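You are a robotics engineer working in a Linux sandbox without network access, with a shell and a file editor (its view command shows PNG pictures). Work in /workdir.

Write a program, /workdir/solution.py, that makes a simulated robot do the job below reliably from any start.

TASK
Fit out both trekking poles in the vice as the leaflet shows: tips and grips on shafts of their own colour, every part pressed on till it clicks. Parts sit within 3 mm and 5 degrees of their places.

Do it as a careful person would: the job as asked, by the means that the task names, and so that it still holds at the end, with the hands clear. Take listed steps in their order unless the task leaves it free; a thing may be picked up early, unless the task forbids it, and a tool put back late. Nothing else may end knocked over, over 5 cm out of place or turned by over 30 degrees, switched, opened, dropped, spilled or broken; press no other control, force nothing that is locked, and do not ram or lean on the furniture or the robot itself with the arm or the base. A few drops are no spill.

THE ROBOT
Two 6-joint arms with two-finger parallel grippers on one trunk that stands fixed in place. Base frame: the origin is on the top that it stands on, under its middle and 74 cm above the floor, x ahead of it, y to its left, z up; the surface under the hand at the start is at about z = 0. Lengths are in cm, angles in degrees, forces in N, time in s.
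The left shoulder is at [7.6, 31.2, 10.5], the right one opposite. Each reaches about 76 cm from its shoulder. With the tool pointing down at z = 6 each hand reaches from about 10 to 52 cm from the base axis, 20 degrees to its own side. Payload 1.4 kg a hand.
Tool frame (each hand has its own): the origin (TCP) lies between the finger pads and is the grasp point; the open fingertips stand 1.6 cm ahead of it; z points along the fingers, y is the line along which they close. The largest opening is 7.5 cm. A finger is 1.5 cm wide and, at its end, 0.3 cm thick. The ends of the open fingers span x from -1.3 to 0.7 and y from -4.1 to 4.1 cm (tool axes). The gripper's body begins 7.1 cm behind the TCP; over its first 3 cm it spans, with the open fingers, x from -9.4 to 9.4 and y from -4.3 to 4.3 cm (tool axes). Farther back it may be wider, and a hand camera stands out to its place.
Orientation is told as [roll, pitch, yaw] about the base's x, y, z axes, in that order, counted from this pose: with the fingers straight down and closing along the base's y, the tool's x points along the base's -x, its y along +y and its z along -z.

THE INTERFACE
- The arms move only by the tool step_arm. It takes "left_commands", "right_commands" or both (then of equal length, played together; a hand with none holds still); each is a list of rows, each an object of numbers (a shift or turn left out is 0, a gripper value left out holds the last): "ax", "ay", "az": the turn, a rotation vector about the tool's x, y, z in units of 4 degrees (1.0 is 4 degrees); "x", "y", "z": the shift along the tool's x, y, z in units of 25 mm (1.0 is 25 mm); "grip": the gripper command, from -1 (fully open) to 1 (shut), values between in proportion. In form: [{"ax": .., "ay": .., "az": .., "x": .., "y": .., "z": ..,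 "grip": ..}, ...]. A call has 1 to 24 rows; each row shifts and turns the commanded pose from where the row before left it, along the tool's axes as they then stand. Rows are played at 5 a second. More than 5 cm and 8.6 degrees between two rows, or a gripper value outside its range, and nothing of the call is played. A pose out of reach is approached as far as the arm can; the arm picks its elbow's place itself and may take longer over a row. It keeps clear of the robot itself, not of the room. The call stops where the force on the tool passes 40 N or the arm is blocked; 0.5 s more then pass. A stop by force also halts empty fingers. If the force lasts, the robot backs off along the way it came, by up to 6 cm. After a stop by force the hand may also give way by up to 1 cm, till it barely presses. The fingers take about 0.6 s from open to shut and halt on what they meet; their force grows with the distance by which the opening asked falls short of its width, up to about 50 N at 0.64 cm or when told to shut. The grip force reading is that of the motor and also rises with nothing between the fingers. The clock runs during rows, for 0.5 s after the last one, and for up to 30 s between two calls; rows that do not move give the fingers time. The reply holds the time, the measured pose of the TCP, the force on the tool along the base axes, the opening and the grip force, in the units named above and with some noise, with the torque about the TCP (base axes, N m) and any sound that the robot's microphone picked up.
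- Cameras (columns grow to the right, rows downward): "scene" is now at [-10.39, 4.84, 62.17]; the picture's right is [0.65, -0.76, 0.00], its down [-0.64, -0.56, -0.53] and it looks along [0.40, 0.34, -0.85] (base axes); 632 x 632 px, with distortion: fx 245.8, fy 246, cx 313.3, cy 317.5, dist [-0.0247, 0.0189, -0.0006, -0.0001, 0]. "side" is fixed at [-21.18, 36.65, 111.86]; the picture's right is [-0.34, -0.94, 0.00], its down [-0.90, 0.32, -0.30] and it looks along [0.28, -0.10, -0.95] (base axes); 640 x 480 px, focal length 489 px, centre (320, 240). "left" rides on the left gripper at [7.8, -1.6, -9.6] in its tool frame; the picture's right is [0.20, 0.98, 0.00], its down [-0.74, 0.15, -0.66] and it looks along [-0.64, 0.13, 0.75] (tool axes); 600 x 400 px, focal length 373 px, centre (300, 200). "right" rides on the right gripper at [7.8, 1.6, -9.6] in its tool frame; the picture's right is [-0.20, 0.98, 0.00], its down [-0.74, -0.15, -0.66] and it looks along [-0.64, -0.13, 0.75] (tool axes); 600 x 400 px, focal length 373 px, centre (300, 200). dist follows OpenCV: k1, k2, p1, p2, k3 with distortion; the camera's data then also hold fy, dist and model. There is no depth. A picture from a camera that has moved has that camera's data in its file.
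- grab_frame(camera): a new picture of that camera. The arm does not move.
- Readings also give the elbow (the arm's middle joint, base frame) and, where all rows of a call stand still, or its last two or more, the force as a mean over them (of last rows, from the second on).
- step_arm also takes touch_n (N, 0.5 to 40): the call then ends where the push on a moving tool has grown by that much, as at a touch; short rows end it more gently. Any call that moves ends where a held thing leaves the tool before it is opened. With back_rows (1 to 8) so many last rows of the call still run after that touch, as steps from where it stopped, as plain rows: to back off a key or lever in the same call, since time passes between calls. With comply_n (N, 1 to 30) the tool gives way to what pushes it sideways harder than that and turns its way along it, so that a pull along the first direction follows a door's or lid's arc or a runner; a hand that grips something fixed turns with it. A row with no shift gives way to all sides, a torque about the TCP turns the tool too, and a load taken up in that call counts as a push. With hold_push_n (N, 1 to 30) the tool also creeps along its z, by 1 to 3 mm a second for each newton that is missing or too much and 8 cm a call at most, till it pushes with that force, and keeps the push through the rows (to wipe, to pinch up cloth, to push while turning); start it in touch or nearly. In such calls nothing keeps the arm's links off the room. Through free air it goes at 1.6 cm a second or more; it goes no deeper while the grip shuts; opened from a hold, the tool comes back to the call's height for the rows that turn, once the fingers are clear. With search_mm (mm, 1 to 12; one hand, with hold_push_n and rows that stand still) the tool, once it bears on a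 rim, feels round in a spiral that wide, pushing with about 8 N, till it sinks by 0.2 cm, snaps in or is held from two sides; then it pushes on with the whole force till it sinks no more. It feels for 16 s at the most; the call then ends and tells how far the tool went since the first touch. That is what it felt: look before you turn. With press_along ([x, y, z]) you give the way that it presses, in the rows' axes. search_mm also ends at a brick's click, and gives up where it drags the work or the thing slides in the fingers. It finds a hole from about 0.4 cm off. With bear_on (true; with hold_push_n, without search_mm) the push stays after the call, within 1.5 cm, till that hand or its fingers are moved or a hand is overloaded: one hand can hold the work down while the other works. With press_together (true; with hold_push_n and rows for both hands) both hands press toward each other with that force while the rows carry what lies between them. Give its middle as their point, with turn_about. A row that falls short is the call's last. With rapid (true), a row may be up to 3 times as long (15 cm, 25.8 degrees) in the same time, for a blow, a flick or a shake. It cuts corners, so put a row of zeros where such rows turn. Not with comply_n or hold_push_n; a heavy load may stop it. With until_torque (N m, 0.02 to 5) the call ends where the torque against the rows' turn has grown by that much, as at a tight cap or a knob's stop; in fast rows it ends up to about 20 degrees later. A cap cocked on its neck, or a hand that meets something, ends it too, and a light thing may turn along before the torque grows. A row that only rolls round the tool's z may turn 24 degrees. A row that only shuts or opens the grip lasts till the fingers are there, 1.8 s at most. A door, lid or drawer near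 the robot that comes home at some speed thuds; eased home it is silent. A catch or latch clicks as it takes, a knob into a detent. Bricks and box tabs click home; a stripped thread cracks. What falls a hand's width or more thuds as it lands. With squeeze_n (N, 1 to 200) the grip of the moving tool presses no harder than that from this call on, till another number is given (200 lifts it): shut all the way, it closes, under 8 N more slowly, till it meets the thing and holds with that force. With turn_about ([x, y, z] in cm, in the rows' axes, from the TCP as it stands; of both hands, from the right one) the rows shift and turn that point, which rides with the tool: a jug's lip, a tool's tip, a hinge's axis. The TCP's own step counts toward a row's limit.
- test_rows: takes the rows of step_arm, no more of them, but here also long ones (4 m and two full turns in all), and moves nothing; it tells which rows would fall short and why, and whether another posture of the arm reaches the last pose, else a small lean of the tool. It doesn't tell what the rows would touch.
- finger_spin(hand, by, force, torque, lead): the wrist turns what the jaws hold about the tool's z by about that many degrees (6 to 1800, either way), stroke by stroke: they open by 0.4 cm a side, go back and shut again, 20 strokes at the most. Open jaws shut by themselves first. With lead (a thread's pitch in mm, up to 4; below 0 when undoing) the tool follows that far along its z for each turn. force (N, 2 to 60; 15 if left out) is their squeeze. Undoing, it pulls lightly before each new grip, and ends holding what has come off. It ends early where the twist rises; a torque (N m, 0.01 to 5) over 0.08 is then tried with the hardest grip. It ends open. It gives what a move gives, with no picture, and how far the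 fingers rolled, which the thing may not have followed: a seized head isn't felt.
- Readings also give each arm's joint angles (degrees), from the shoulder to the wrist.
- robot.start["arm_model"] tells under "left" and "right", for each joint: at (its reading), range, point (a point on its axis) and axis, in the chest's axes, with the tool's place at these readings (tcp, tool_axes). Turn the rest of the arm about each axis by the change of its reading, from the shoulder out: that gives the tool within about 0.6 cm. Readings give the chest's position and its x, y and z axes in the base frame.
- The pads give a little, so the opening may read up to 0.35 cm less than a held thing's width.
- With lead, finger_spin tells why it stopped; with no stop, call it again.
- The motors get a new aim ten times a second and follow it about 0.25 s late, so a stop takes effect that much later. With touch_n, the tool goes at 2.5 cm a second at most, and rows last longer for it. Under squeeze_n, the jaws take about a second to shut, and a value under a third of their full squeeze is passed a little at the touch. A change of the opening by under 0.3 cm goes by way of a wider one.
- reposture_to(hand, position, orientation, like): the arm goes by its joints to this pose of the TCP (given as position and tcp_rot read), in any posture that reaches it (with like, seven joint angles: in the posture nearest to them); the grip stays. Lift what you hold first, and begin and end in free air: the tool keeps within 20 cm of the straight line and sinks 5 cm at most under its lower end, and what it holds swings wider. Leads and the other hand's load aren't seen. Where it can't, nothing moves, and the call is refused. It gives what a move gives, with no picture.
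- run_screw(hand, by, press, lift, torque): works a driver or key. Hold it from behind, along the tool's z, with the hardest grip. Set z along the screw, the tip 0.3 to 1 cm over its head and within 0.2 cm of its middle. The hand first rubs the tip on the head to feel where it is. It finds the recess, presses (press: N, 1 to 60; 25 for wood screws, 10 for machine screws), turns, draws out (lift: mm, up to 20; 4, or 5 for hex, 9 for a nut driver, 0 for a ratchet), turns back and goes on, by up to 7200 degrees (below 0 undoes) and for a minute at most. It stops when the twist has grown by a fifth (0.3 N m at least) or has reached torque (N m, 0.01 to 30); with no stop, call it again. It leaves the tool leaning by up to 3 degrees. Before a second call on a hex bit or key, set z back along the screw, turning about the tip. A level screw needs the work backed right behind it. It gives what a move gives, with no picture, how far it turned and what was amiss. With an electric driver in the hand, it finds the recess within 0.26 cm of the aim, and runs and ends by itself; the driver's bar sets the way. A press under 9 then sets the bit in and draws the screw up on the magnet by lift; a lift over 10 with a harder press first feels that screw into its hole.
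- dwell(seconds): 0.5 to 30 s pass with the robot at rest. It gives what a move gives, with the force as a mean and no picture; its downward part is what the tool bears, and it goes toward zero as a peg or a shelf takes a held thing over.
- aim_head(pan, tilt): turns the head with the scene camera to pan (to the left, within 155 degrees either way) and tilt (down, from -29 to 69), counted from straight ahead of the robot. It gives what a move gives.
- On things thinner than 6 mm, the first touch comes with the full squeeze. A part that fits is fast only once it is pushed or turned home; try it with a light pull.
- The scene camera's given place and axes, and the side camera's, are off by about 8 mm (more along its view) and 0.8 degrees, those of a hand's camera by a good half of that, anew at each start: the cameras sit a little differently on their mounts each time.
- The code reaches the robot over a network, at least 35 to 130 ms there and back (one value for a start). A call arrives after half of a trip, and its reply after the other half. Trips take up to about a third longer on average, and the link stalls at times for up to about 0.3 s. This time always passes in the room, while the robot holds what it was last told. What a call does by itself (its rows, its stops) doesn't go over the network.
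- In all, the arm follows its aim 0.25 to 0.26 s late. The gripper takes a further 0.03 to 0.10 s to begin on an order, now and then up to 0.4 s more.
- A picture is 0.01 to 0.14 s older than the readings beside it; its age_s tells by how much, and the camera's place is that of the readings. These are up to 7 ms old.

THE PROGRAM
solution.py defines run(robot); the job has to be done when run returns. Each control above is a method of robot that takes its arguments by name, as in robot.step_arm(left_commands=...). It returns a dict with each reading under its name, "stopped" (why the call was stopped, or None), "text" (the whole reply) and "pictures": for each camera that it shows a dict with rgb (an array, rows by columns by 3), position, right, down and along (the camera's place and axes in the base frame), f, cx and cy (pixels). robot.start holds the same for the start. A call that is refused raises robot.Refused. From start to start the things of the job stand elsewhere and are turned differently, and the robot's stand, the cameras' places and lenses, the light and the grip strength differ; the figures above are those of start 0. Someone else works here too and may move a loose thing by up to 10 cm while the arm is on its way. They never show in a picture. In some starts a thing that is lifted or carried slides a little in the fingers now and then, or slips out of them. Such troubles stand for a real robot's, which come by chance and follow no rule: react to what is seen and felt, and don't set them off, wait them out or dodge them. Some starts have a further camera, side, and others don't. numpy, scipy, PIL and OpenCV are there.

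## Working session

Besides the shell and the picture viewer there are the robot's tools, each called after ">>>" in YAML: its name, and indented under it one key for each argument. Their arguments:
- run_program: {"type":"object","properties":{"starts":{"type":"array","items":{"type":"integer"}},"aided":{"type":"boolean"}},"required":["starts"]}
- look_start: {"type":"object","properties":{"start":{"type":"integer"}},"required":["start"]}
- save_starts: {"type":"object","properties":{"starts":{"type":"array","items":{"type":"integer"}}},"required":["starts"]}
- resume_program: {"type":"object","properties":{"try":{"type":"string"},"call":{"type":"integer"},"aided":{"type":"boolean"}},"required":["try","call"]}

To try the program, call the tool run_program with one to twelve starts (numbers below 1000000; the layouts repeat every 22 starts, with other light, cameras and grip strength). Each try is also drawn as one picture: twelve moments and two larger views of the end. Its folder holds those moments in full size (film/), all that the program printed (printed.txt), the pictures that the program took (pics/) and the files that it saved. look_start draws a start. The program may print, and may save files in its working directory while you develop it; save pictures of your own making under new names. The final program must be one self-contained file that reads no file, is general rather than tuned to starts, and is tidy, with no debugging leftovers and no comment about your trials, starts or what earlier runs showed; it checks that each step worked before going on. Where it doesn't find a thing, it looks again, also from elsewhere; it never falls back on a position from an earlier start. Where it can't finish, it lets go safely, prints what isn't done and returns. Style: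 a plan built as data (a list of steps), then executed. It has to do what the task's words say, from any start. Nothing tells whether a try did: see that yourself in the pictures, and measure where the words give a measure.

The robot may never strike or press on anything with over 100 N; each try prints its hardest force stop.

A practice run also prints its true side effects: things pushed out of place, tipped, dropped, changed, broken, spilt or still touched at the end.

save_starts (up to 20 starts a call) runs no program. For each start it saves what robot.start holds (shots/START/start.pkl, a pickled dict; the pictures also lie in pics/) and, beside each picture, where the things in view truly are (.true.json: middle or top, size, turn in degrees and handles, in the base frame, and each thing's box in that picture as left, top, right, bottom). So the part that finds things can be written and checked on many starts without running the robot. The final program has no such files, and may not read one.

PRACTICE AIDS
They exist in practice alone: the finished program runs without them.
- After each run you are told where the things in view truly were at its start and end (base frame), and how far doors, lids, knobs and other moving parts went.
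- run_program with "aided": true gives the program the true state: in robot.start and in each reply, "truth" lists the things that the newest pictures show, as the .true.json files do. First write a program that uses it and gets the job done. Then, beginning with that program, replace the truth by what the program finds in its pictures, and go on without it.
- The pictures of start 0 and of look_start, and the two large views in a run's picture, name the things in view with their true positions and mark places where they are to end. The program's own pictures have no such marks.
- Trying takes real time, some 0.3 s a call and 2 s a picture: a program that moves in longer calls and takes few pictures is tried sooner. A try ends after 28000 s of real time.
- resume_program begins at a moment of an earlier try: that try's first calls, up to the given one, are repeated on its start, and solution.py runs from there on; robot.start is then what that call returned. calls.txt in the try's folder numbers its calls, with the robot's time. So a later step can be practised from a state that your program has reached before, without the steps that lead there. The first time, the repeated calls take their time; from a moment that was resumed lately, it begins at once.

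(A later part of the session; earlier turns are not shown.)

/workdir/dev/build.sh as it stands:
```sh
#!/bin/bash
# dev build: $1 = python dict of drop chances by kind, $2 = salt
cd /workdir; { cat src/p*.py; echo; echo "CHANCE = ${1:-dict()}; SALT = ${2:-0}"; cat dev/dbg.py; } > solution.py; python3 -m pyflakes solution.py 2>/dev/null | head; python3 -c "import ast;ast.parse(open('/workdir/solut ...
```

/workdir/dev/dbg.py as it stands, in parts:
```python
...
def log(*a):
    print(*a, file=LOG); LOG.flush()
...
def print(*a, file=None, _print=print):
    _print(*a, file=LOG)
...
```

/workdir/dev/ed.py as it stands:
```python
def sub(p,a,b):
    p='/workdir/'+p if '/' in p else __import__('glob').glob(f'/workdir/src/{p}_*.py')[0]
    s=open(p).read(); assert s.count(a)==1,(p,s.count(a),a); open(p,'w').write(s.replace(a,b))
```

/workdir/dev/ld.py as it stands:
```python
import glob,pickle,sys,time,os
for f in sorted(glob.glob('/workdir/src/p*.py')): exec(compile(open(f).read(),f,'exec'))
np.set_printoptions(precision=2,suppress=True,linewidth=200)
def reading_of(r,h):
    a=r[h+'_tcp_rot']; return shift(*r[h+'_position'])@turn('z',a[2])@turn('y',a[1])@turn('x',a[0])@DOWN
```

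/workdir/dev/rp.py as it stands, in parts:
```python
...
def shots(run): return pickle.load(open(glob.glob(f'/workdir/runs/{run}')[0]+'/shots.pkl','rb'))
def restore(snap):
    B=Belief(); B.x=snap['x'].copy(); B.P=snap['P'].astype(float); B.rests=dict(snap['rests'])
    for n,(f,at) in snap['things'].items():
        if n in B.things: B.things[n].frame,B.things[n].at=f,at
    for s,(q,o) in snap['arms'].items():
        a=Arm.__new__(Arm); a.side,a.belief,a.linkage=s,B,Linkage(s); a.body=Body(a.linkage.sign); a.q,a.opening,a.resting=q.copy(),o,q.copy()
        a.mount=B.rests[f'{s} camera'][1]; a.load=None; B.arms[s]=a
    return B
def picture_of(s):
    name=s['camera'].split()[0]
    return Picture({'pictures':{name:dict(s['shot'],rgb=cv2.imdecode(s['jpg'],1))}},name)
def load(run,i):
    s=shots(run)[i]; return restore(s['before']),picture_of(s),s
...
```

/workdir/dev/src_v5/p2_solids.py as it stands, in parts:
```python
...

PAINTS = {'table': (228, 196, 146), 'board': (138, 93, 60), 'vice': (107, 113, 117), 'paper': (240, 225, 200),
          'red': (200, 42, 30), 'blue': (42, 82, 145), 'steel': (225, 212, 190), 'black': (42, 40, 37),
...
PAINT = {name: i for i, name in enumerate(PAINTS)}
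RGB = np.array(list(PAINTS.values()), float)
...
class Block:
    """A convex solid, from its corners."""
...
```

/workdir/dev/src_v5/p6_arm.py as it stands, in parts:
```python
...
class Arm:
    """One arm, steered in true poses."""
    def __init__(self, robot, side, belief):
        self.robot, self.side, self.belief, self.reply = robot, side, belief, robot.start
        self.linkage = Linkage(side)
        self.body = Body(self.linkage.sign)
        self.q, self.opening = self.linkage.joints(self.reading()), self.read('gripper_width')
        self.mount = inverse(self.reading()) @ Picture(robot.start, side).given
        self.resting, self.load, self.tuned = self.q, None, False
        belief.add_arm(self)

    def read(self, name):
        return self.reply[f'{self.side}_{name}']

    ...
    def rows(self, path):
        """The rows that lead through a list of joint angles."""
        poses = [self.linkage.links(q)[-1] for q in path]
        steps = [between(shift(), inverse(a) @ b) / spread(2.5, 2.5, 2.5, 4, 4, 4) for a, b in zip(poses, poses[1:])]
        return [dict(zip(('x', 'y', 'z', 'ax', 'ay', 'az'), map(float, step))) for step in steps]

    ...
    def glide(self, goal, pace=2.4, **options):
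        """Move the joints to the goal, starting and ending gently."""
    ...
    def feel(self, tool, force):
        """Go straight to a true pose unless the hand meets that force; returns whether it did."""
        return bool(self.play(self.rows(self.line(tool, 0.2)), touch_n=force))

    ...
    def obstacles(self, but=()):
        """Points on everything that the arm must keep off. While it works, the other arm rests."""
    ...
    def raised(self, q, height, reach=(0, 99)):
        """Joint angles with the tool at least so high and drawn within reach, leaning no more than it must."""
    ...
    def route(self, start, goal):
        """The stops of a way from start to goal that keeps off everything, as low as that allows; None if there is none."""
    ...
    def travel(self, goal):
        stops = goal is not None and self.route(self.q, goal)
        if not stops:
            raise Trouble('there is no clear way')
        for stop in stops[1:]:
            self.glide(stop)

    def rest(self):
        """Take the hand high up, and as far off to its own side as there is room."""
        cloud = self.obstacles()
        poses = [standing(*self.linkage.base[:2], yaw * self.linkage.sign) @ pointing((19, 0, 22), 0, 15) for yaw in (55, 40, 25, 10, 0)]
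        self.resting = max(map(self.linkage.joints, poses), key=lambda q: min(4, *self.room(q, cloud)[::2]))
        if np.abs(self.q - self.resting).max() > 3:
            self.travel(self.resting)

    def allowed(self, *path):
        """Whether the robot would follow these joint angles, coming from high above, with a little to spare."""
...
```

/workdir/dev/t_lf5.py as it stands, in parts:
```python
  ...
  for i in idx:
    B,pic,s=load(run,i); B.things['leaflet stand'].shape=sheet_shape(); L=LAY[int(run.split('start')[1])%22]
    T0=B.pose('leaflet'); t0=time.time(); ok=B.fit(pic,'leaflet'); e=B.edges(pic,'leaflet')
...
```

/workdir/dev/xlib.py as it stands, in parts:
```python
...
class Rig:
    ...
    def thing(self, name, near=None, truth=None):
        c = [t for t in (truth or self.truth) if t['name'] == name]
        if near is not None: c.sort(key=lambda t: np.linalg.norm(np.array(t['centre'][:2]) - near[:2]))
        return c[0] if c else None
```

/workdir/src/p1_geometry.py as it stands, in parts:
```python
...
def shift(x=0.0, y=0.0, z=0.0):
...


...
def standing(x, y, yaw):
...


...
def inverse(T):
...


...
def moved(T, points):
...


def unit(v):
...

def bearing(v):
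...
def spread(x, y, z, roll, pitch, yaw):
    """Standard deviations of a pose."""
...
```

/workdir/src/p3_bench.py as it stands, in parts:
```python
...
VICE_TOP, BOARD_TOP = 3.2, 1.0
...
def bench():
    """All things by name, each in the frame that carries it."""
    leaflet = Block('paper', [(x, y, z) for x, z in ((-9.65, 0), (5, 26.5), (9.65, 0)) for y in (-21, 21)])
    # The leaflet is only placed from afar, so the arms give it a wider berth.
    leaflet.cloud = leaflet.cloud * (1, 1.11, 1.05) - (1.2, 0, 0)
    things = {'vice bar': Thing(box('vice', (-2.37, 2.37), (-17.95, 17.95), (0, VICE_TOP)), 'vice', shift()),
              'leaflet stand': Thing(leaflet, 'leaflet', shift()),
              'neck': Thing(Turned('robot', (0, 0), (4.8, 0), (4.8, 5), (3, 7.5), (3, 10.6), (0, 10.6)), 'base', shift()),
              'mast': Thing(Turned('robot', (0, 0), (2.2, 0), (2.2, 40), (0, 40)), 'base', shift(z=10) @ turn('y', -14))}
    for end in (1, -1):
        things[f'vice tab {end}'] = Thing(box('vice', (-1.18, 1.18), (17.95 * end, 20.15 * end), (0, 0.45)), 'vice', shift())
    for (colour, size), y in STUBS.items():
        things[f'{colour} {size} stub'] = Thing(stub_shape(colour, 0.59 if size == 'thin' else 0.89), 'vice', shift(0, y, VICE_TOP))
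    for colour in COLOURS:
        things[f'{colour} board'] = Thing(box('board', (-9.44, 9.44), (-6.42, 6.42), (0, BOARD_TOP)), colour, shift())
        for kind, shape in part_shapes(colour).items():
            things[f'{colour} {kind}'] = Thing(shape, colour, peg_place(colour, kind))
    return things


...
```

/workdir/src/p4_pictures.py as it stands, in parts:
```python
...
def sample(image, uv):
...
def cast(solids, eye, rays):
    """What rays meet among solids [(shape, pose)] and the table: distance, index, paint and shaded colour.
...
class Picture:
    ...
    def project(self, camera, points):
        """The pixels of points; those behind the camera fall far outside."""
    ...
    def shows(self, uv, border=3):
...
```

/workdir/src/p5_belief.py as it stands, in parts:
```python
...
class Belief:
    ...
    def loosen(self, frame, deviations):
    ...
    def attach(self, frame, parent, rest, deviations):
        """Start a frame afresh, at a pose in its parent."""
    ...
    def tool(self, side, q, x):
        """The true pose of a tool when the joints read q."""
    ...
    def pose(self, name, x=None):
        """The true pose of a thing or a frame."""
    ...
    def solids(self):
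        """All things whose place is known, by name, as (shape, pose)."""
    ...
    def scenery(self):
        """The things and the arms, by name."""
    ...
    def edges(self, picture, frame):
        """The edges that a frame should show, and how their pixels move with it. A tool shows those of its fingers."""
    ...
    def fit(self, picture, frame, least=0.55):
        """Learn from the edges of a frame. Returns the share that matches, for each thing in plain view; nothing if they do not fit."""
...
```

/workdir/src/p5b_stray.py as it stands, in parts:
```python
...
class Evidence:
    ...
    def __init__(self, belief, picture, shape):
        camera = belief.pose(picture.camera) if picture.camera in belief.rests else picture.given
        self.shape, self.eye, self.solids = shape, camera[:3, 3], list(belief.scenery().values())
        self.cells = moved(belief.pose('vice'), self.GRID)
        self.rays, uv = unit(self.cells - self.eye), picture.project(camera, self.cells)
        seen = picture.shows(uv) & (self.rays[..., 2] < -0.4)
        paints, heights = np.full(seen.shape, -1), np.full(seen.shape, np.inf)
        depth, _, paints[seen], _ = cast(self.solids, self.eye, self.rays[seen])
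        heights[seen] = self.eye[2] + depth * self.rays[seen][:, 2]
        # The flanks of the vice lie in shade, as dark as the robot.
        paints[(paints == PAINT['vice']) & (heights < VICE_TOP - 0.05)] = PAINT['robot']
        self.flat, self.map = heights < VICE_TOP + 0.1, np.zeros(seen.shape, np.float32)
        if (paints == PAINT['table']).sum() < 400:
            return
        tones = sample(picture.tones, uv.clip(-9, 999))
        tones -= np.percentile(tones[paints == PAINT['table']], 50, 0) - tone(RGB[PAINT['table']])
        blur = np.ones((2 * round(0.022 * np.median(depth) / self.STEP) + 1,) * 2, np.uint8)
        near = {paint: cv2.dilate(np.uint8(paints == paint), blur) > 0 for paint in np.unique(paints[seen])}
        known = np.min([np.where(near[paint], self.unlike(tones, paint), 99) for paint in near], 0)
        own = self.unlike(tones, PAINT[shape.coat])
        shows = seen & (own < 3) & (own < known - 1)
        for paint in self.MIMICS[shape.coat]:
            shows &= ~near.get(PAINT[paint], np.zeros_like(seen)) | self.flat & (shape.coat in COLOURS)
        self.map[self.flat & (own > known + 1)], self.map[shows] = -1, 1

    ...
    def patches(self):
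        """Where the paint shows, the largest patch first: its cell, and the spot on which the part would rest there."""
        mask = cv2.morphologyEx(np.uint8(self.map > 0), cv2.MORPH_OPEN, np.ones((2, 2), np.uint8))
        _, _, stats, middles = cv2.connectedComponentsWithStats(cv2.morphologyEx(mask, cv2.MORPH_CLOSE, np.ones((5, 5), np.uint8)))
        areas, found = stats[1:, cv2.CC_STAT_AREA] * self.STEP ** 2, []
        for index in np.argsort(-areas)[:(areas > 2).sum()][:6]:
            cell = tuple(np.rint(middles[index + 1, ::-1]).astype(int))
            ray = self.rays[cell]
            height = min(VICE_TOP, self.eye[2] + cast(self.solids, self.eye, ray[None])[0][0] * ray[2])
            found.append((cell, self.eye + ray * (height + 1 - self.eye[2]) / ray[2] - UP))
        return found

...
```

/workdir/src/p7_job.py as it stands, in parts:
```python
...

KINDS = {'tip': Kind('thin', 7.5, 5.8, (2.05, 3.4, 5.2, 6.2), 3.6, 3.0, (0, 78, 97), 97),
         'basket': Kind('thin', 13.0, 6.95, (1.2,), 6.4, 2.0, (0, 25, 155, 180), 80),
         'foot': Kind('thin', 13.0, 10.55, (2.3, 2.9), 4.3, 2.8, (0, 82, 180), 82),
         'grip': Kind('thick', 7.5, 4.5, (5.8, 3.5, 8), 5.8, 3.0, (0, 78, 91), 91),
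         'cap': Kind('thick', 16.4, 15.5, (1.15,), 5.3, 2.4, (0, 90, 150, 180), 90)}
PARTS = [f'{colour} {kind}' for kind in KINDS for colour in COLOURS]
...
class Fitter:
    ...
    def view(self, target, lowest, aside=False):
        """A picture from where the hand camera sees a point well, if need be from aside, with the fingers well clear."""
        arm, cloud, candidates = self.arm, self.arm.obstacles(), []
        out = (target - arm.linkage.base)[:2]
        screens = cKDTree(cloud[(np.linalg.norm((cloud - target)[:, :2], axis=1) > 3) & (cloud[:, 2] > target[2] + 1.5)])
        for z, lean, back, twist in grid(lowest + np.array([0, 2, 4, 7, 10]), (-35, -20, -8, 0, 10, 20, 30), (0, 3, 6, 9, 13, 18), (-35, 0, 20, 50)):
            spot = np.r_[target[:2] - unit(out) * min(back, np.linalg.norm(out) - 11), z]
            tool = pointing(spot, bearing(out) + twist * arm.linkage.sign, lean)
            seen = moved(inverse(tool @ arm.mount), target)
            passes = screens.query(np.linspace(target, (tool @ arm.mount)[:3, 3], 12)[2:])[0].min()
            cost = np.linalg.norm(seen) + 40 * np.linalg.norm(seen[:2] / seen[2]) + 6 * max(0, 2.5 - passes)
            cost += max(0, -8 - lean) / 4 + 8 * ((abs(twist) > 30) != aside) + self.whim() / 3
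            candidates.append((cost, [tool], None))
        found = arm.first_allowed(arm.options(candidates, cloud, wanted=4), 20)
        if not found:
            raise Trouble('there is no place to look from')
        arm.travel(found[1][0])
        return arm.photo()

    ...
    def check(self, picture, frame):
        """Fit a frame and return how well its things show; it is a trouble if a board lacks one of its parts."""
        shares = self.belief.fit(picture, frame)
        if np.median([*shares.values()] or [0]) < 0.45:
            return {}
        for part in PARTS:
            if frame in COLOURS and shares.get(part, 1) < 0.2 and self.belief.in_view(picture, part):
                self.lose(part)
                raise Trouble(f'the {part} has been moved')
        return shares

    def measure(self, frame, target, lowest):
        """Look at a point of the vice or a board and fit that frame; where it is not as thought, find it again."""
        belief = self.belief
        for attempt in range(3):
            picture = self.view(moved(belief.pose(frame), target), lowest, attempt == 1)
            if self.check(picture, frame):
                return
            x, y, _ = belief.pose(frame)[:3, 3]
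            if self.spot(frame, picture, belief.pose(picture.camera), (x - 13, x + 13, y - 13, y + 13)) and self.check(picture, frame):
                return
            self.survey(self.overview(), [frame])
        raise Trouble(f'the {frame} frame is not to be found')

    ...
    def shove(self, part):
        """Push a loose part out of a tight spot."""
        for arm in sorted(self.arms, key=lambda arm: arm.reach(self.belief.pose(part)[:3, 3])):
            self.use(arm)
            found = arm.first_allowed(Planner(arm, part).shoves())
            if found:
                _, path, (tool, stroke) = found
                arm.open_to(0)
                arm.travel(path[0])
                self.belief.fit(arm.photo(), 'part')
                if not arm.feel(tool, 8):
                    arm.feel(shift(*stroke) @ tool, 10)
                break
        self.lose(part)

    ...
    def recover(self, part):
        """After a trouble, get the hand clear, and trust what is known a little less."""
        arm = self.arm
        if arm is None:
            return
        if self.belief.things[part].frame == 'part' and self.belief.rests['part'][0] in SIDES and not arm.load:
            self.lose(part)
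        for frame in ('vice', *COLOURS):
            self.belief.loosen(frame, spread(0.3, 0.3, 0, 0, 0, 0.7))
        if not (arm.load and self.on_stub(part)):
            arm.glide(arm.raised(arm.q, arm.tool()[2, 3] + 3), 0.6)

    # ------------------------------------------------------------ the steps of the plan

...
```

View /workdir/dev/m0.png

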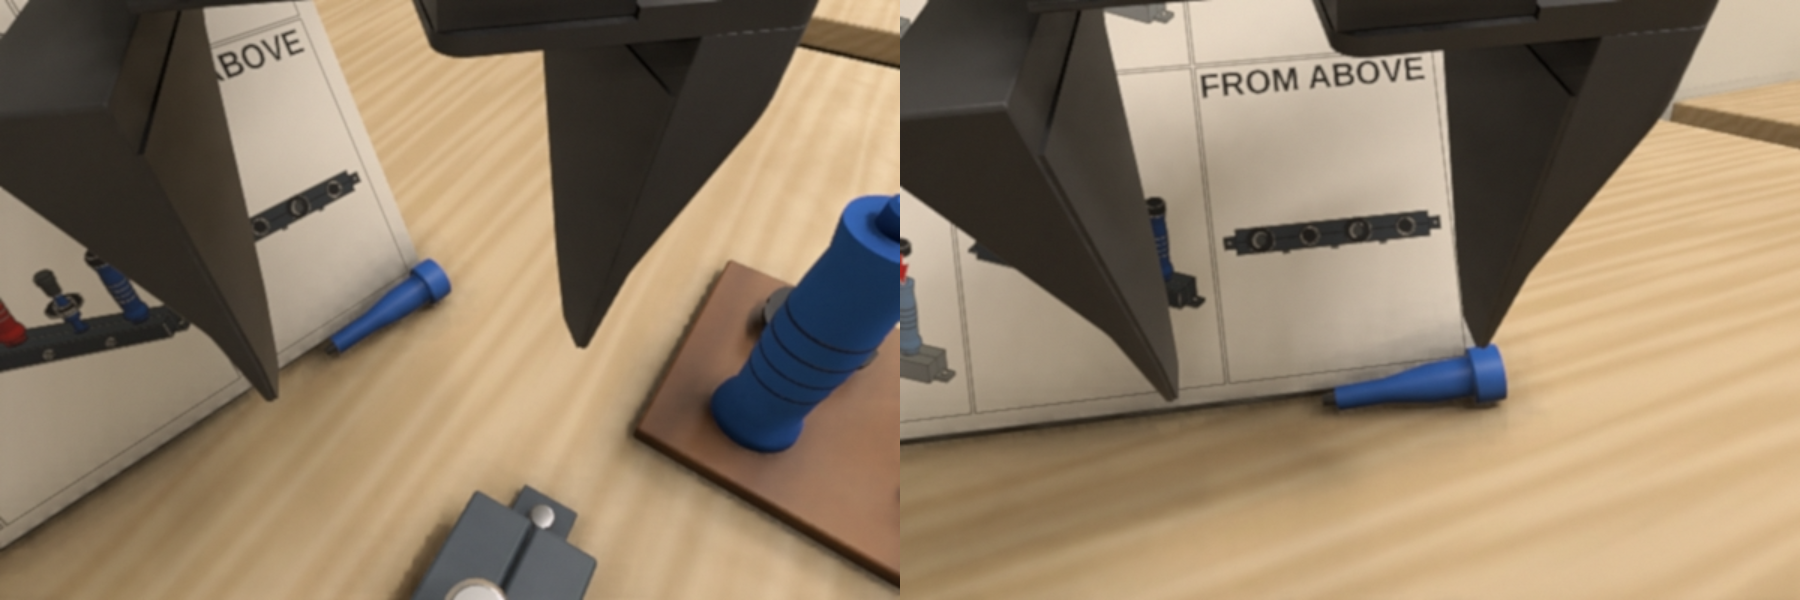

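```bash
cd /workdir && export OMP_NUM_THREADS=1; cat > dev/t_x.py <<'E'
exec(open('/workdir/dev/rp.py').read())
LAY=pickle.load(open('/workdir/dev/layouts.pkl','rb'))
for d in sorted(glob.glob('/workdir/runs/02[123]_*')):
    run=os.path.basename(d); S=shots(run); L=LAY[int(run.split('start')[1])%22]; rows=[]
    for i,s in enumerate(S[:-1]):
        if s['camera']=='scene camera' or not any(m[0]=='vice' for m in s['marks']) or i%2: continue
        B=restore(s['before']); pic=picture_of(s); cam=s['frames'][s['camera']]
        T=s['frames']['vice']@inverse(standing(*L['vice']))@standing(*L['leaflet'])
        ys=np.arange(-20,21,1.); offs=(-1.5,-1,-.6,-.3,0,.3,.6,1,1.5)
        pts=np.array([[(-9.65+o,y,0) if o<0 else (-9.65+.48*o,y,.875*o) for o in offs] for y in ys])
        P=moved(T,pts); uv=pic.project(cam,P)
        sol=[v for k,v in B.scenery().items() if 'leaflet' not in k]
        ok=pic.shows(uv).all(1)&(cast(sol,cam[:3,3],unit(P.reshape(-1,3)-cam[:3,3]))[1].reshape(len(ys),-1)<0).all(1)
        if ok.sum()>6: rows.append((ok.sum(),np.median(sample(pic.tones,uv[ok]),0)))
    if rows:
        m=np.median([r[1]-r[1][0] for r in rows],0); print(run,len(rows),max(r[0] for r in rows),'bright',m[:,0],'col',m[:,1])
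    shots.cache_clear()
E
python3 dev/t_x.py
```

```text
021_start22 21 21 bright [ 0.   -0.05 -0.09 -0.13 -0.25 -0.47  0.1   0.07  0.2 ] col [ 0.   -0.   -0.01 -0.01 -0.01 -0.09 -0.18 -0.18 -0.18]
021_start23 26 32 bright [ 0.   -0.03 -0.07 -0.1  -0.17 -0.33  0.14  0.18  0.23] col [ 0.   -0.   -0.   -0.01 -0.02 -0.11 -0.18 -0.18 -0.18]
021_start26 28 30 bright [ 0.   -0.05 -0.08 -0.14 -0.25 -0.31  0.16  0.15  0.21] col [ 0.   -0.   -0.02 -0.03 -0.04 -0.14 -0.19 -0.18 -0.18]
021_start28 24 38 bright [ 0.   -0.04 -0.08 -0.09 -0.1  -0.18 -0.32  0.08  0.11] col [ 0.    0.    0.01  0.01  0.   -0.01 -0.04 -0.19 -0.19]
021_start29 17 34 bright [ 0.   -0.03 -0.04 -0.06 -0.13 -0.29  0.16  0.18  0.21] col [ 0.   -0.   -0.03 -0.04 -0.04 -0.08 -0.2  -0.2  -0.19]
021_start42 24 31 bright [ 0.   -0.05 -0.1  -0.13 -0.21 -0.34  0.14  0.14  0.21] col [ 0.   -0.   -0.01 -0.01 -0.02 -0.13 -0.19 -0.19 -0.19]
022_start29 23 34 bright [ 0.   -0.02 -0.05 -0.07 -0.15 -0.27  0.15  0.17  0.2 ] col [ 0.   -0.01 -0.02 -0.03 -0.04 -0.1  -0.2  -0.2  -0.19]
022_start31 26 38 bright [ 0.   -0.02 -0.06 -0.12 -0.25 -0.33  0.14  0.16  0.21] col [ 0.   -0.01 -0.01 -0.02 -0.02 -0.11 -0.19 -0.18 -0.18]
022_start32 19 20 bright [ 0.   -0.04 -0.09 -0.14 -0.23 -0.41  0.15  0.14  0.21] col [ 0.    0.   -0.   -0.01 -0.02 -0.11 -0.19 -0.18 -0.18]
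022_start33 21 28 bright [ 0.   -0.06 -0.09 -0.17 -0.25 -0.43  0.13  0.12  0.2 ] col [ 0.   -0.    0.    0.   -0.02 -0.13 -0.18 -0.17 -0.17]
022_start34 22 28 bright [ 0.   -0.03 -0.07 -0.11 -0.22 -0.47  0.14  0.15  0.21] col [ 0.   -0.   -0.01 -0.02 -0.03 -0.1  -0.19 -0.18 -0.18]
022_start35 22 29 bright [ 0.   -0.04 -0.08 -0.13 -0.21 -0.41  0.12  0.14  0.2 ] col [ 0.    0.    0.    0.   -0.01 -0.07 -0.19 -0.18 -0.18]
022_start39 20 38 bright [ 0.   -0.04 -0.09 -0.16 -0.25  0.03  0.2   0.18  0.26] col [ 0.   -0.   -0.01 -0.01 -0.06 -0.18 -0.19 -0.18 -0.19]
022_start41 18 33 bright [ 0.   -0.04 -0.1  -0.17 -0.25 -0.38  0.15  0.15  0.22] col [ 0.   -0.01 -0.02 -0.03 -0.05 -0.13 -0.19 -0.18 -0.19]
023_start45 16 37 bright [ 0.   -0.03 -0.06 -0.1  -0.17 -0.24  0.17  0.17  0.24] col [ 0.   -0.   -0.01 -0.01 -0.03 -0.13 -0.19 -0.19 -0.19]
023_start46 26 29 bright [ 0.   -0.04 -0.04 -0.07 -0.15 -0.33  0.12  0.17  0.22] col [ 0.    0.   -0.02 -0.03 -0.04 -0.1  -0.2  -0.2  -0.19]
023_start58 8 31 bright [ 0.   -0.06 -0.12 -0.16 -0.26 -0.37 -0.04  0.06  0.14] col [ 0.   -0.01 -0.02 -0.02 -0.03 -0.08 -0.16 -0.16 -0.16]
023_start64 23 32 bright [ 0.   -0.04 -0.08 -0.12 -0.21 -0.32  0.14  0.15  0.21] col [ 0.   -0.   -0.   -0.01 -0.02 -0.1  -0.18 -0.18 -0.18]
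```

```bash
cd /workdir && export OMP_NUM_THREADS=1; cat > dev/t_lf6.py <<'E'
exec(open('/workdir/dev/rp.py').read())
LAY=pickle.load(open('/workdir/dev/layouts.pkl','rb'))
RGB[PAINT['paper']]=np.array([240,225,200])*float(sys.argv[1])
def sheet_shape(): return Block('paper',[(x+d,y,z) for x,z in ((-9.5,0.26),(5,26.5)) for d in (0,.3) for y in(-21,21)])
for d in sorted(glob.glob('/workdir/runs/02[123]_*'))[::2]:
    run=os.path.basename(d); S=shots(run); L=LAY[int(run.split('start')[1])%22]; rows=[]
    true=inverse(standing(*L['vice']))@standing(*L['leaflet']); B=None; out=[]
    for i,s in enumerate(S[:-1]):
        if s['camera']=='scene camera' or not any(m[0]=='vice' for m in s['marks']) or i%5: continue
        B=restore(S[i+1]['before']); B2=restore(s['before']); B.arms=B2.arms
        for a in B.arms.values(): a.belief=B
        pic=picture_of(s)
        if sys.argv[2]=='sheet': B.things['leaflet stand'].shape=sheet_shape()
        err=lambda T:(lambda D:np.r_[D[:2,3],bearing(D[:3,0])])(inverse(true)@inverse(B.pose('vice'))@T)
        e0=err(B.pose('leaflet')); ok=B.fit(pic,'leaflet'); n=len(B.edges(pic,'leaflet')['uv'])
        if n>=25: out.append('%d:%s'%(n,'%.1f,%.1f,%.1f'%tuple(err(B.pose('leaflet'))) if ok else '-'))
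    print(run,e0,' '.join(out),flush=True)
    shots.cache_clear()
E
python3 dev/t_lf6.py 1.18 sheet > /tmp/a.txt & python3 dev/t_lf6.py 1.18 prism > /tmp/b.txt; wait; cat /tmp/a.txt; echo; cat /tmp/b.txt
```

```text
021_start22 [ 1.09 -0.04  0.42] 37:- 27:- 50:- 45:- 29:- 85:-0.0,-0.1,0.7 31:-
021_start26 [0.44 0.78 0.65] 48:0.0,-0.1,0.6 32:- 30:- 36:- 30:- 46:- 28:- 105:-0.1,-0.1,1.8 49:-0.1,-0.0,1.0
021_start29 [0.55 0.61 0.99] 73:0.3,-0.2,-0.4 38:- 39:- 47:- 77:0.2,0.0,0.2 32:0.3,0.8,0.2 33:0.3,0.6,0.3 53:0.1,0.1,-0.6 37:-
022_start29 [0.97 0.82 1.26] 73:0.3,-0.1,-0.4 39:- 33:- 76:0.3,-0.1,0.1 40:- 48:- 57:- 57:0.0,0.0,-0.5 107:-
022_start32 [ 0.78 -0.37 -3.82] 47:0.3,-0.2,-0.4 26:0.1,-0.4,-0.4 58:0.2,0.5,-0.1 26:- 48:- 33:- 30:- 53:- 29:- 92:1.1,-0.5,-0.6
022_start34 [-0.54 -0.63 -1.27] 55:0.1,-0.2,0.2 25:- 52:- 40:- 44:- 31:- 40:0.0,-0.2,0.2
022_start39 [-0.92 -0.49  1.11] 63:0.3,-1.1,0.6 43:- 49:-0.2,0.1,-0.3 29:0.0,0.2,0.6 47:-0.3,-0.0,-0.5 49:- 28:- 71:-
023_start45 [-0.44 -0.12 -2.87] 48:- 33:- 63:- 32:0.3,-1.0,0.6
023_start58 [-0.57 -0.53 -3.98] 36:0.3,0.3,-0.7 39:- 56:- 54:-1.0,0.2,0.7 59:- 42:-1.0,0.7,-1.8 32:- 64:-0.3,0.1,-0.9

021_start22 [ 1.09 -0.04  0.42] 35:0.6,-0.2,0.4 26:- 46:0.6,0.6,0.2 42:- 29:- 82:0.3,-0.2,0.8 30:-
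021_start26 [0.44 0.78 0.65] 46:0.4,-0.3,0.5 31:- 29:- 36:0.4,0.3,0.2 29:- 44:- 27:- 99:-0.0,-0.1,1.8 46:0.3,-0.2,1.1
021_start29 [0.55 0.61 0.99] 62:0.8,-1.0,-0.1 32:- 37:- 45:- 63:0.6,0.2,0.2 30:0.6,0.8,0.2 31:0.6,0.6,0.3 50:0.5,0.3,-0.7 36:-
022_start29 [0.97 0.82 1.26] 61:0.7,-0.8,-0.2 37:- 32:- 63:0.7,0.2,0.1 35:- 46:- 54:0.7,0.3,0.5 54:0.4,0.2,-0.5 102:-
022_start32 [ 0.78 -0.37 -3.82] 44:0.6,-0.3,-0.3 54:0.6,0.8,-0.0 46:0.5,0.5,0.3 32:- 28:- 49:- 29:- 72:-
022_start34 [-0.54 -0.63 -1.27] 53:0.5,-0.3,0.3 49:- 39:- 42:- 30:- 38:0.4,-0.3,0.2
022_start39 [-0.92 -0.49  1.11] 59:0.5,-1.0,0.4 42:- 45:0.1,0.2,-0.3 28:0.4,0.5,0.6 43:0.0,0.1,-0.5 48:- 26:- 68:-
023_start45 [-0.44 -0.12 -2.87] 45:- 31:- 61:- 32:0.7,-1.6,0.5
023_start58 [-0.57 -0.53 -3.98] 35:0.7,0.4,-0.8 36:- 52:- 50:- 55:- 41:-1.2,0.6,0.1 30:- 60:0.1,-0.1,-0.9
```

```bash
cd /workdir && export OMP_NUM_THREADS=1; cat > dev/t_lf7.py <<'E'
exec(open('/workdir/dev/rp.py').read())
LAY=pickle.load(open('/workdir/dev/layouts.pkl','rb'))
RGB[PAINT['paper']]=np.array([240,225,200])*float(sys.argv[1])
def sheet_shape(): return Block('paper',[(x+d,y,z) for x,z in ((-9.5,0.26),(5,26.5)) for d in (0,.3) for y in(-21,21)])
for d in sorted(glob.glob('/workdir/runs/02[0123]_*')):
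    run=os.path.basename(d); S=shots(run); L=LAY[int(run.split('start')[1])%22]; rows=[]
    true=inverse(standing(*L['vice']))@standing(*L['leaflet']); B=None; out=[]; carry=None
    for i,s in enumerate(S[:-1]):
        if s['camera']=='scene camera' or not s['marks'] or s['marks'][0][0] not in ('vice','red','blue') or s['before']['arms'][s['camera'].split()[0]][1]<7: continue
        B=restore(S[i+1]['before']); B2=restore(s['before']); B.arms=B2.arms
        for a in B.arms.values(): a.belief=B
        pic=picture_of(s); sl=B.SLOTS['leaflet']
        B.things['leaflet stand'].shape=sheet_shape()
        err=lambda T:(lambda D:np.r_[D[:2,3],bearing(D[:3,0])])(inverse(true)@inverse(B.pose('vice'))@T)
        if carry: B.attach('leaflet','base',B.pose('vice')@carry[0],np.zeros(6)); B.P[sl,sl]=carry[1]
        else: e0=err(B.pose('leaflet'))
        ok=B.fit(pic,'leaflet',float(sys.argv[2])); n=len(B.edges(pic,'leaflet')['uv'])
        if ok: B.loosen('leaflet',spread(.3,.3,0,0,0,1))
        carry=inverse(B.pose('vice'))@B.pose('leaflet'),B.P[sl,sl].copy()
        if n>=25: out.append('%.1f,%.1f,%.0f'%tuple(err(B.pose('leaflet'))) if ok else '-')
    print(run[4:],e0.round(1),' '.join(out[:3]),'..',sum(o!='-' for o in out),'/',len(out),err(B.pose('leaflet')).round(1),flush=True)
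    shots.cache_clear()
E
python3 dev/t_lf7.py 1.18 0.4 > /tmp/a.txt & python3 dev/t_lf7.py 1.25 0.5 > /tmp/b.txt; wait; cat /tmp/a.txt; echo; cat /tmp/b.txt
```

```text
start14 [ 0.4 -0.9 -5.7] - 0.1,0.3,-1 .. 1 / 2 [ 0.1  0.3 -1.4]
start15 [ 1.6 -0.2 -0.7] 0.2,-0.8,-0 0.2,-0.7,-0 0.2,0.1,0 .. 5 / 6 [ 0.1  0.  -0.1]
start20 [-0.6 -0.2 -1.3] - 0.1,0.1,-0 - .. 3 / 5 [-0.  -0.2  0.1]
start25 [-0.7 -1.3  0.1] 0.4,-0.4,0 - - .. 3 / 5 [0.3 0.4 0.5]
start22 [0.6 0.1 0.4] 0.2,-0.1,0 0.2,-0.1,0 .. 2 / 2 [ 0.2 -0.1  0.3]
start23 [ 0.3  0.7 -3.4] 0.1,0.1,0 - .. 1 / 2 [0.1 0.1 0.1]
start26 [-0.1  1.7  2.4] 0.0,-0.1,1 0.2,-0.3,0 0.0,0.0,1 .. 5 / 5 [0.  0.1 0.5]
start28 [ 1.3 -0.9 -0.6] 1.3,-0.9,0 1.2,-0.7,0 0.9,-0.5,1 .. 4 / 5 [0.8 0.1 0.5]
start29 [ 0.4 -0.  -0.3] 0.3,-0.2,-0 0.4,-0.2,-0 - .. 3 / 4 [ 0.5 -0.1  0.3]
start42 [ 0.5 -0.5 -1.3] 0.2,0.1,-0 0.4,0.5,1 .. 2 / 2 [0.4 0.5 0.9]
start29 [ 0.4 -0.  -0.3] 0.3,-0.1,-0 0.4,-0.2,-0 - .. 3 / 4 [ 0.5 -0.2  0.2]
start31 [0.9 0.4 2.4] 0.2,-0.1,0 0.3,-0.2,0 0.1,0.3,0 .. 4 / 4 [0.1 0.3 0.2]
start32 [ 1.  -0.3 -2. ] 0.3,-0.2,-0 -0.0,-0.2,1 .. 2 / 2 [-0.  -0.2  0.6]
start33 [0.5 0.1 0.2] 0.3,-0.3,-1 - .. 1 / 2 [ 0.3 -0.3 -0.6]
start34 [-1.1  0.4  0.6] 0.1,-0.2,0 0.2,-0.3,-0 .. 2 / 2 [ 0.2 -0.3 -0.2]
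start35 [1.2 0.3 4.3] 0.4,-0.0,-0 0.3,-0.1,0 .. 2 / 2 [ 0.3 -0.1  0.1]
start39 [-0.8 -0.4  1.2] 0.3,-1.1,1 0.2,-1.1,1 0.5,-1.1,1 .. 5 / 5 [0.  0.2 0.3]
start41 [-0.3 -1.6  1.4] - .. 0 / 1 [-0.3 -1.6  1.4]
start45 [-0.5  0.4 -3.1] 0.1,-0.0,0 - 0.1,0.0,1 .. 9 / 12 [ 0.3 -0.5  0.3]
start46 [-0.1  0.5  4.4] 0.0,-0.0,1 0.3,-0.2,0 0.1,0.1,1 .. 9 / 9 [ 0.2 -0.1  0.5]
start58 [-0.3 -0.6 -3.3] 0.3,0.3,-1 0.4,0.3,0 - .. 24 / 27 [-0.4  0.1 -0.8]
start64 [-0.3 -0.9 -1.3] 0.3,0.0,-0 0.2,0.1,-0 .. 2 / 2 [ 0.2  0.1 -0.1]

start14 [ 0.4 -0.9 -5.7] - 0.5,0.4,-0 .. 1 / 2 [ 0.5  0.4 -0. ]
start15 [ 1.6 -0.2 -0.7] 0.2,-1.6,-0 0.2,-0.6,-0 0.2,0.1,0 .. 6 / 6 [ 0.1  0.  -0. ]
start20 [-0.6 -0.2 -1.3] 0.1,0.1,-0 0.1,0.1,-0 0.7,0.5,2 .. 5 / 5 [ 0.  -0.2  0. ]
start25 [-0.7 -1.3  0.1] 0.3,-0.1,0 0.4,-0.0,0 0.7,0.1,0 .. 5 / 5 [0.3 0.4 0.5]
start22 [0.6 0.1 0.4] 0.3,-0.1,0 0.3,-0.2,0 .. 2 / 2 [ 0.3 -0.2  0.1]
start23 [ 0.3  0.7 -3.4] 0.2,0.1,0 0.2,-0.1,0 .. 2 / 2 [ 0.2 -0.1  0.4]
start26 [-0.1  1.7  2.4] 0.1,-0.1,0 0.2,-0.3,0 0.0,0.1,1 .. 5 / 5 [0.1 0.3 0.5]
start28 [ 1.3 -0.9 -0.6] 1.2,-0.5,0 1.2,-0.5,0 0.9,-0.5,1 .. 5 / 5 [0.8 0.2 0.2]
start29 [ 0.4 -0.  -0.3] 0.3,-0.2,-0 0.4,-0.2,-0 0.3,0.2,0 .. 4 / 4 [ 0.4 -0.   0.4]
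start42 [ 0.5 -0.5 -1.3] 0.2,0.1,-0 0.8,0.6,2 .. 2 / 2 [0.8 0.6 2.1]
start29 [ 0.4 -0.  -0.3] 0.3,-0.1,-0 0.4,-0.2,-0 0.2,0.2,0 .. 4 / 4 [ 0.4 -0.1  0.3]
start31 [0.9 0.4 2.4] 0.3,-0.1,0 0.3,-0.2,0 0.1,0.2,0 .. 4 / 4 [0.1 0.3 0.2]
start32 [ 1.  -0.3 -2. ] 0.4,-0.2,-1 0.2,-0.2,-0 .. 2 / 2 [ 0.2 -0.2 -0.1]
start33 [0.5 0.1 0.2] 0.4,-0.3,-1 0.3,0.1,-1 .. 2 / 2 [ 0.3  0.1 -0.7]
start34 [-1.1  0.4  0.6] 0.2,-0.2,-0 0.2,-0.3,-0 .. 2 / 2 [ 0.2 -0.3 -0.3]
start35 [1.2 0.3 4.3] 0.4,-0.0,-0 0.3,-0.1,0 .. 2 / 2 [ 0.3 -0.1  0.1]
start39 [-0.8 -0.4  1.2] 0.2,-0.6,0 0.2,-1.1,0 0.5,-1.3,1 .. 5 / 5 [0.  0.2 0.3]
start41 [-0.3 -1.6  1.4] 0.4,-0.1,-0 .. 1 / 1 [ 0.4 -0.1 -0. ]
start45 [-0.5  0.4 -3.1] 0.1,-0.0,0 0.2,-0.1,1 0.2,-0.0,1 .. 10 / 12 [ 0.3 -0.5  0.4]
start46 [-0.1  0.5  4.4] 0.1,-0.0,1 0.3,-0.3,0 0.1,0.2,1 .. 9 / 9 [ 0.2 -0.1  0.5]
start58 [-0.3 -0.6 -3.3] 0.3,0.3,-1 0.4,0.3,0 0.1,-0.1,-0 .. 26 / 28 [-0.4  0.1 -0.8]
start64 [-0.3 -0.9 -1.3] 0.4,0.0,-0 0.2,0.2,-0 .. 2 / 2 [ 0.2  0.2 -0.1]
```

```bash
cd /workdir && export OMP_NUM_THREADS=1; rm -rf dev/src_v6; cp -r src dev/src_v6; python3 - <<'E'
exec(open('dev/ed.py').read())
sub('p2',"'paper': (240, 225, 200)","'paper': (300, 281, 250)")
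sub('p2',"PAINTS = {","# The colours of things beside that of the table; the paper outshines the rest, as it faces the light.\nPAINTS = {")
sub('p3',"""    leaflet = Block('paper', [(x, y, z) for x, z in ((-9.65, 0), (5, 26.5), (9.65, 0)) for y in (-21, 21)])
    # The leaflet is only placed from afar, so the arms give it a wider berth.
    leaflet.cloud = leaflet.cloud * (1, 1.11, 1.05) - (1.2, 0, 0)
""","""    sheet = [(x, y, z) for x, z in ((-9.65, 0.25), (4.9, 26.5)) for y in (-21, 21)]
    leaflet = Block('paper', np.r_[sheet, np.add(sheet, (0.3, 0, 0))])
    # The arms also keep off the prop behind the sheet, and a little farther off its sides.
    leaflet.cloud = Block('paper', [*sheet, (9.65, -21, 0), (9.65, 21, 0)]).cloud * (1, 1.05, 1.05)
""")
sub('p5b',"""        self.cells = moved(belief.pose('vice'), self.GRID)
        self.rays""","""        self.floors = [solid for name, solid in belief.solids().items() if name.endswith(('board', 'bar'))]
        self.cells = moved(belief.pose('vice'), self.GRID)
        self.rays""")
sub('p5b',"height = min(VICE_TOP, self.eye[2] + cast(self.solids, self.eye, ray[None])[0][0] * ray[2])","height = self.eye[2] + cast(self.floors, self.eye, ray[None])[0][0] * ray[2]")
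sub('p7',"3.6, 3.0, (0, 78, 97), 97)","3.6, 3.0, (0, 18, 78, 97), 97)")
sub('p7',"(0, 78, 91), 91)","(0, 15, 78, 91), 91)")
sub('p7',"(0, 90, 150, 180), 90)","(0, 25, 90, 150, 180), 90)")
sub('p7',"""    def measure(self, frame""","""    def see_leaflet(self, picture):
        \"\"\"Fit the leaflet if it shows. It stands loose, so its place is never taken for certain.\"\"\"
        if self.belief.fit(picture, 'leaflet', 0.5):
            self.belief.loosen('leaflet', spread(0.3, 0.3, 0, 0, 0, 1))

    def measure(self, frame""")
sub('p7',"""            if self.check(picture, frame):
                return
            x, y""","""            if self.check(picture, frame):
                return self.see_leaflet(picture)
            x, y""")
sub('p7',"""                    belief.fit(picture, frame)
                evidence""","""                    belief.fit(picture, frame)
                self.see_leaflet(picture)
                evidence""")
sub('p6',"self.resting, self.load, self.tuned = self.q, None, False","self.resting, self.trail, self.load, self.tuned = self.q, [], None, False")
sub('p6',"""        for stop in stops[1:]:
            self.glide(stop)
""","""        for stop in stops[1:]:
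            self.glide(stop)
            self.trail.append(stop)

    def back_out(self):
        \"\"\"Go back the way the hand came, until there is a clear way to its rest.\"\"\"
        while self.trail and not self.route(self.q, self.resting):
            self.glide(self.trail.pop())
""")
sub('p6',"""        if np.abs(self.q - self.resting).max() > 3:
            self.travel(self.resting)
""","""        if np.abs(self.q - self.resting).max() > 3:
            self.back_out()
            self.travel(self.resting)
""")
E
grep -n "load = \|\.load," src/*.py
```

```text
src/p6_arm.py:14:        self.resting, self.trail, self.load, self.tuned = self.q, [], None, False
src/p6_arm.py:56:            self.load = None
src/p6_arm.py:121:        hand += [(self.load, self.belief.rests['part'][1])] if self.load else []
src/p7_job.py:418:        thing.frame, thing.at, arm.load = 'part', shift(), Block('robot', thing.shape.cloud)
src/p7_job.py:455:        self.arm.load = None
```

```bash
cd /workdir && export OMP_NUM_THREADS=1; python3 - <<'E'
exec(open('dev/ed.py').read())
sub('p6',"""        for stop in stops[1:]:
            self.glide(stop)
            self.trail.append(stop)
""","""        self.trail.append(self.q)
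        for stop in stops[1:]:
            self.glide(stop)
            self.trail.append(stop)
""")
sub('p7',"""        arm, cloud, candidates = self.arm, self.arm.obstacles(), []
        out = (target""","""        arm, cloud, candidates = self.arm, self.arm.obstacles(), []
        arm.back_out()
        out = (target""")
sub('p7',"""        thing.frame, thing.at, arm.load = 'part', shift(), Block('robot', thing.shape.cloud)
""","""        thing.frame, thing.at, arm.load, arm.trail = 'part', shift(), Block('robot', thing.shape.cloud), []
""")
sub('p7',"""            arm.glide(arm.raised(arm.q, arm.tool()[2, 3] + 3), 0.6)
""","""            arm.glide(arm.raised(arm.q, arm.tool()[2, 3] + 3), 0.6)
            arm.back_out()
""")
sub('p7',"""                if not arm.feel(tool, 8):
                    arm.feel(shift(*stroke) @ tool, 10)
                break
""","""                if not arm.feel(tool, 8):
                    arm.feel(shift(*stroke) @ tool, 10)
                break
""")
E
cat >> dev/dbg.py <<'E'
_back = Arm.back_out
def back_out(self):
    n = len(self.trail); _back(self)
    if n != len(self.trail): log('BACKED OUT', n - len(self.trail), 'of', n)
Arm.back_out = back_out
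E
dev/build.sh "dict(tip=.4,basket=.3,foot=.4,grip=.3,cap=.3,shove=.15,board=.1)" 5
```

```text
(no output)
```

>>> run_program:
  starts: [45,58]
  aided: true

```text
start 45: the program ran to its end; ended at 916 s after 586 calls; force stops 0; side effects: none; picture: runs/024_start45/film.png
truly, at the start (base frame, cm): red pole tip middle [17.3, 8.9, 4.6], turned -86.0 degrees; mud basket middle [22.4, 15.3, 1.8], turned -86.0 degrees; rubber foot middle [16.0, 14.8, 2.8], turned -86.0 degrees; red pole grip middle [23.8, 9.3, 7.0], turned -86.0 degrees; grip cap middle [11.4, 11.0, 2.0], turned -86.0 degrees; blue pole tip middle [23.5, -44.0, 4.6], turned -90.0 degrees; mud basket middle [29.0, -50.0, 1.8], turned -90.0 degrees; rubber foot middle [22.5, -50.0, 2.8], turned -90.0 degrees; blue pole grip middle [30.0, -44.0, 7.0], turned -90.0 degrees; grip cap middle [17.7, -46.5, 2.0], turned -90.0 degrees; right peg board middle [24.5, -47.0, 1.3], turned -90.0 degrees; left peg board middle [18.1, 12.0, 1.3], turned -86.0 degrees; leaflet middle [43.9, -7.2, 13.3], turned -83.0 degrees
truly, at the end (base frame, cm): red pole tip middle [16.0, -3.5, 9.5], turned 70.0 degrees; mud basket middle [16.0, -3.5, 7.9], turned -101.0 degrees; rubber foot middle [16.0, -3.5, 12.5], turned -61.0 degrees; red pole grip middle [16.0, -12.5, 10.5], turned -91.0 degrees; grip cap middle [16.0, -12.5, 16.5], turned 175.0 degrees; blue pole tip middle [16.0, -21.5, 9.4], turned -51.0 degrees; mud basket middle [16.0, -21.5, 7.8], turned 7.0 degrees; rubber foot middle [16.1, -21.5, 12.4], turned -12.0 degrees; blue pole grip middle [16.0, -30.5, 10.5], turned -88.0 degrees; grip cap middle [16.0, -30.5, 16.5], turned -79.0 degrees; right peg board middle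 [24.1, -46.7, 1.3], turned -90.0 degrees; left peg board middle [18.2, 12.0, 1.3], turned -86.0 degrees

start 58: the program ran to its end; ended at 948 s after 630 calls; force stops 0; side effects: none; picture: runs/024_start58/film.png
truly, at the start (base frame, cm): red pole tip middle [17.6, 0.1, 4.6], turned -72.0 degrees; mud basket middle [21.0, 7.5, 1.8], turned -72.0 degrees; rubber foot middle [14.8, 5.5, 2.8], turned -72.0 degrees; red pole grip middle [23.8, 2.1, 7.0], turned -72.0 degrees; grip cap middle [11.3, 0.7, 2.0], turned -72.0 degrees; blue pole tip middle [3.4, -54.4, 4.6], turned -94.0 degrees; mud basket middle [8.4, -60.9, 1.8], turned -94.0 degrees; rubber foot middle [1.9, -60.4, 2.8], turned -94.0 degrees; blue pole grip middle [9.9, -54.9, 7.0], turned -94.0 degrees; grip cap middle [-2.6, -56.5, 2.0], turned -94.0 degrees; leaflet middle [42.3, -37.6, 13.3], turned -106.0 degrees; left peg board middle [17.6, 3.2, 1.3], turned -72.0 degrees; right peg board middle [4.2, -57.5, 1.3], turned -94.0 degrees
truly, at the end (base frame, cm): red pole tip middle [16.0, -13.4, 9.4], turned 164.0 degrees; mud basket middle [16.0, -13.5, 7.8], turned -86.0 degrees; rubber foot middle [16.1, -13.4, 12.4], turned 172.0 degrees; red pole grip middle [16.0, -22.5, 10.5], turned -104.0 degrees; grip cap middle [16.0, -22.5, 16.5], turned -124.0 degrees; blue pole tip middle [15.9, -31.5, 9.4], turned 63.0 degrees; mud basket middle [16.0, -31.5, 7.8], turned -19.0 degrees; rubber foot middle [15.9, -31.5, 12.4], turned -28.0 degrees; blue pole grip middle [16.0, -40.5, 10.5], turned -76.0 degrees; grip cap middle [16.0, -40.5, 16.5], turned -127.0 degrees; leaflet middle [42.8, -37.7, 13.3], turned -105.0 degrees; left peg board middle [17.6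, 3.3, 1.3], turned -72.0 degrees; right peg board middle [4.3, -57.5, 1.3], turned -94.0 degrees
```

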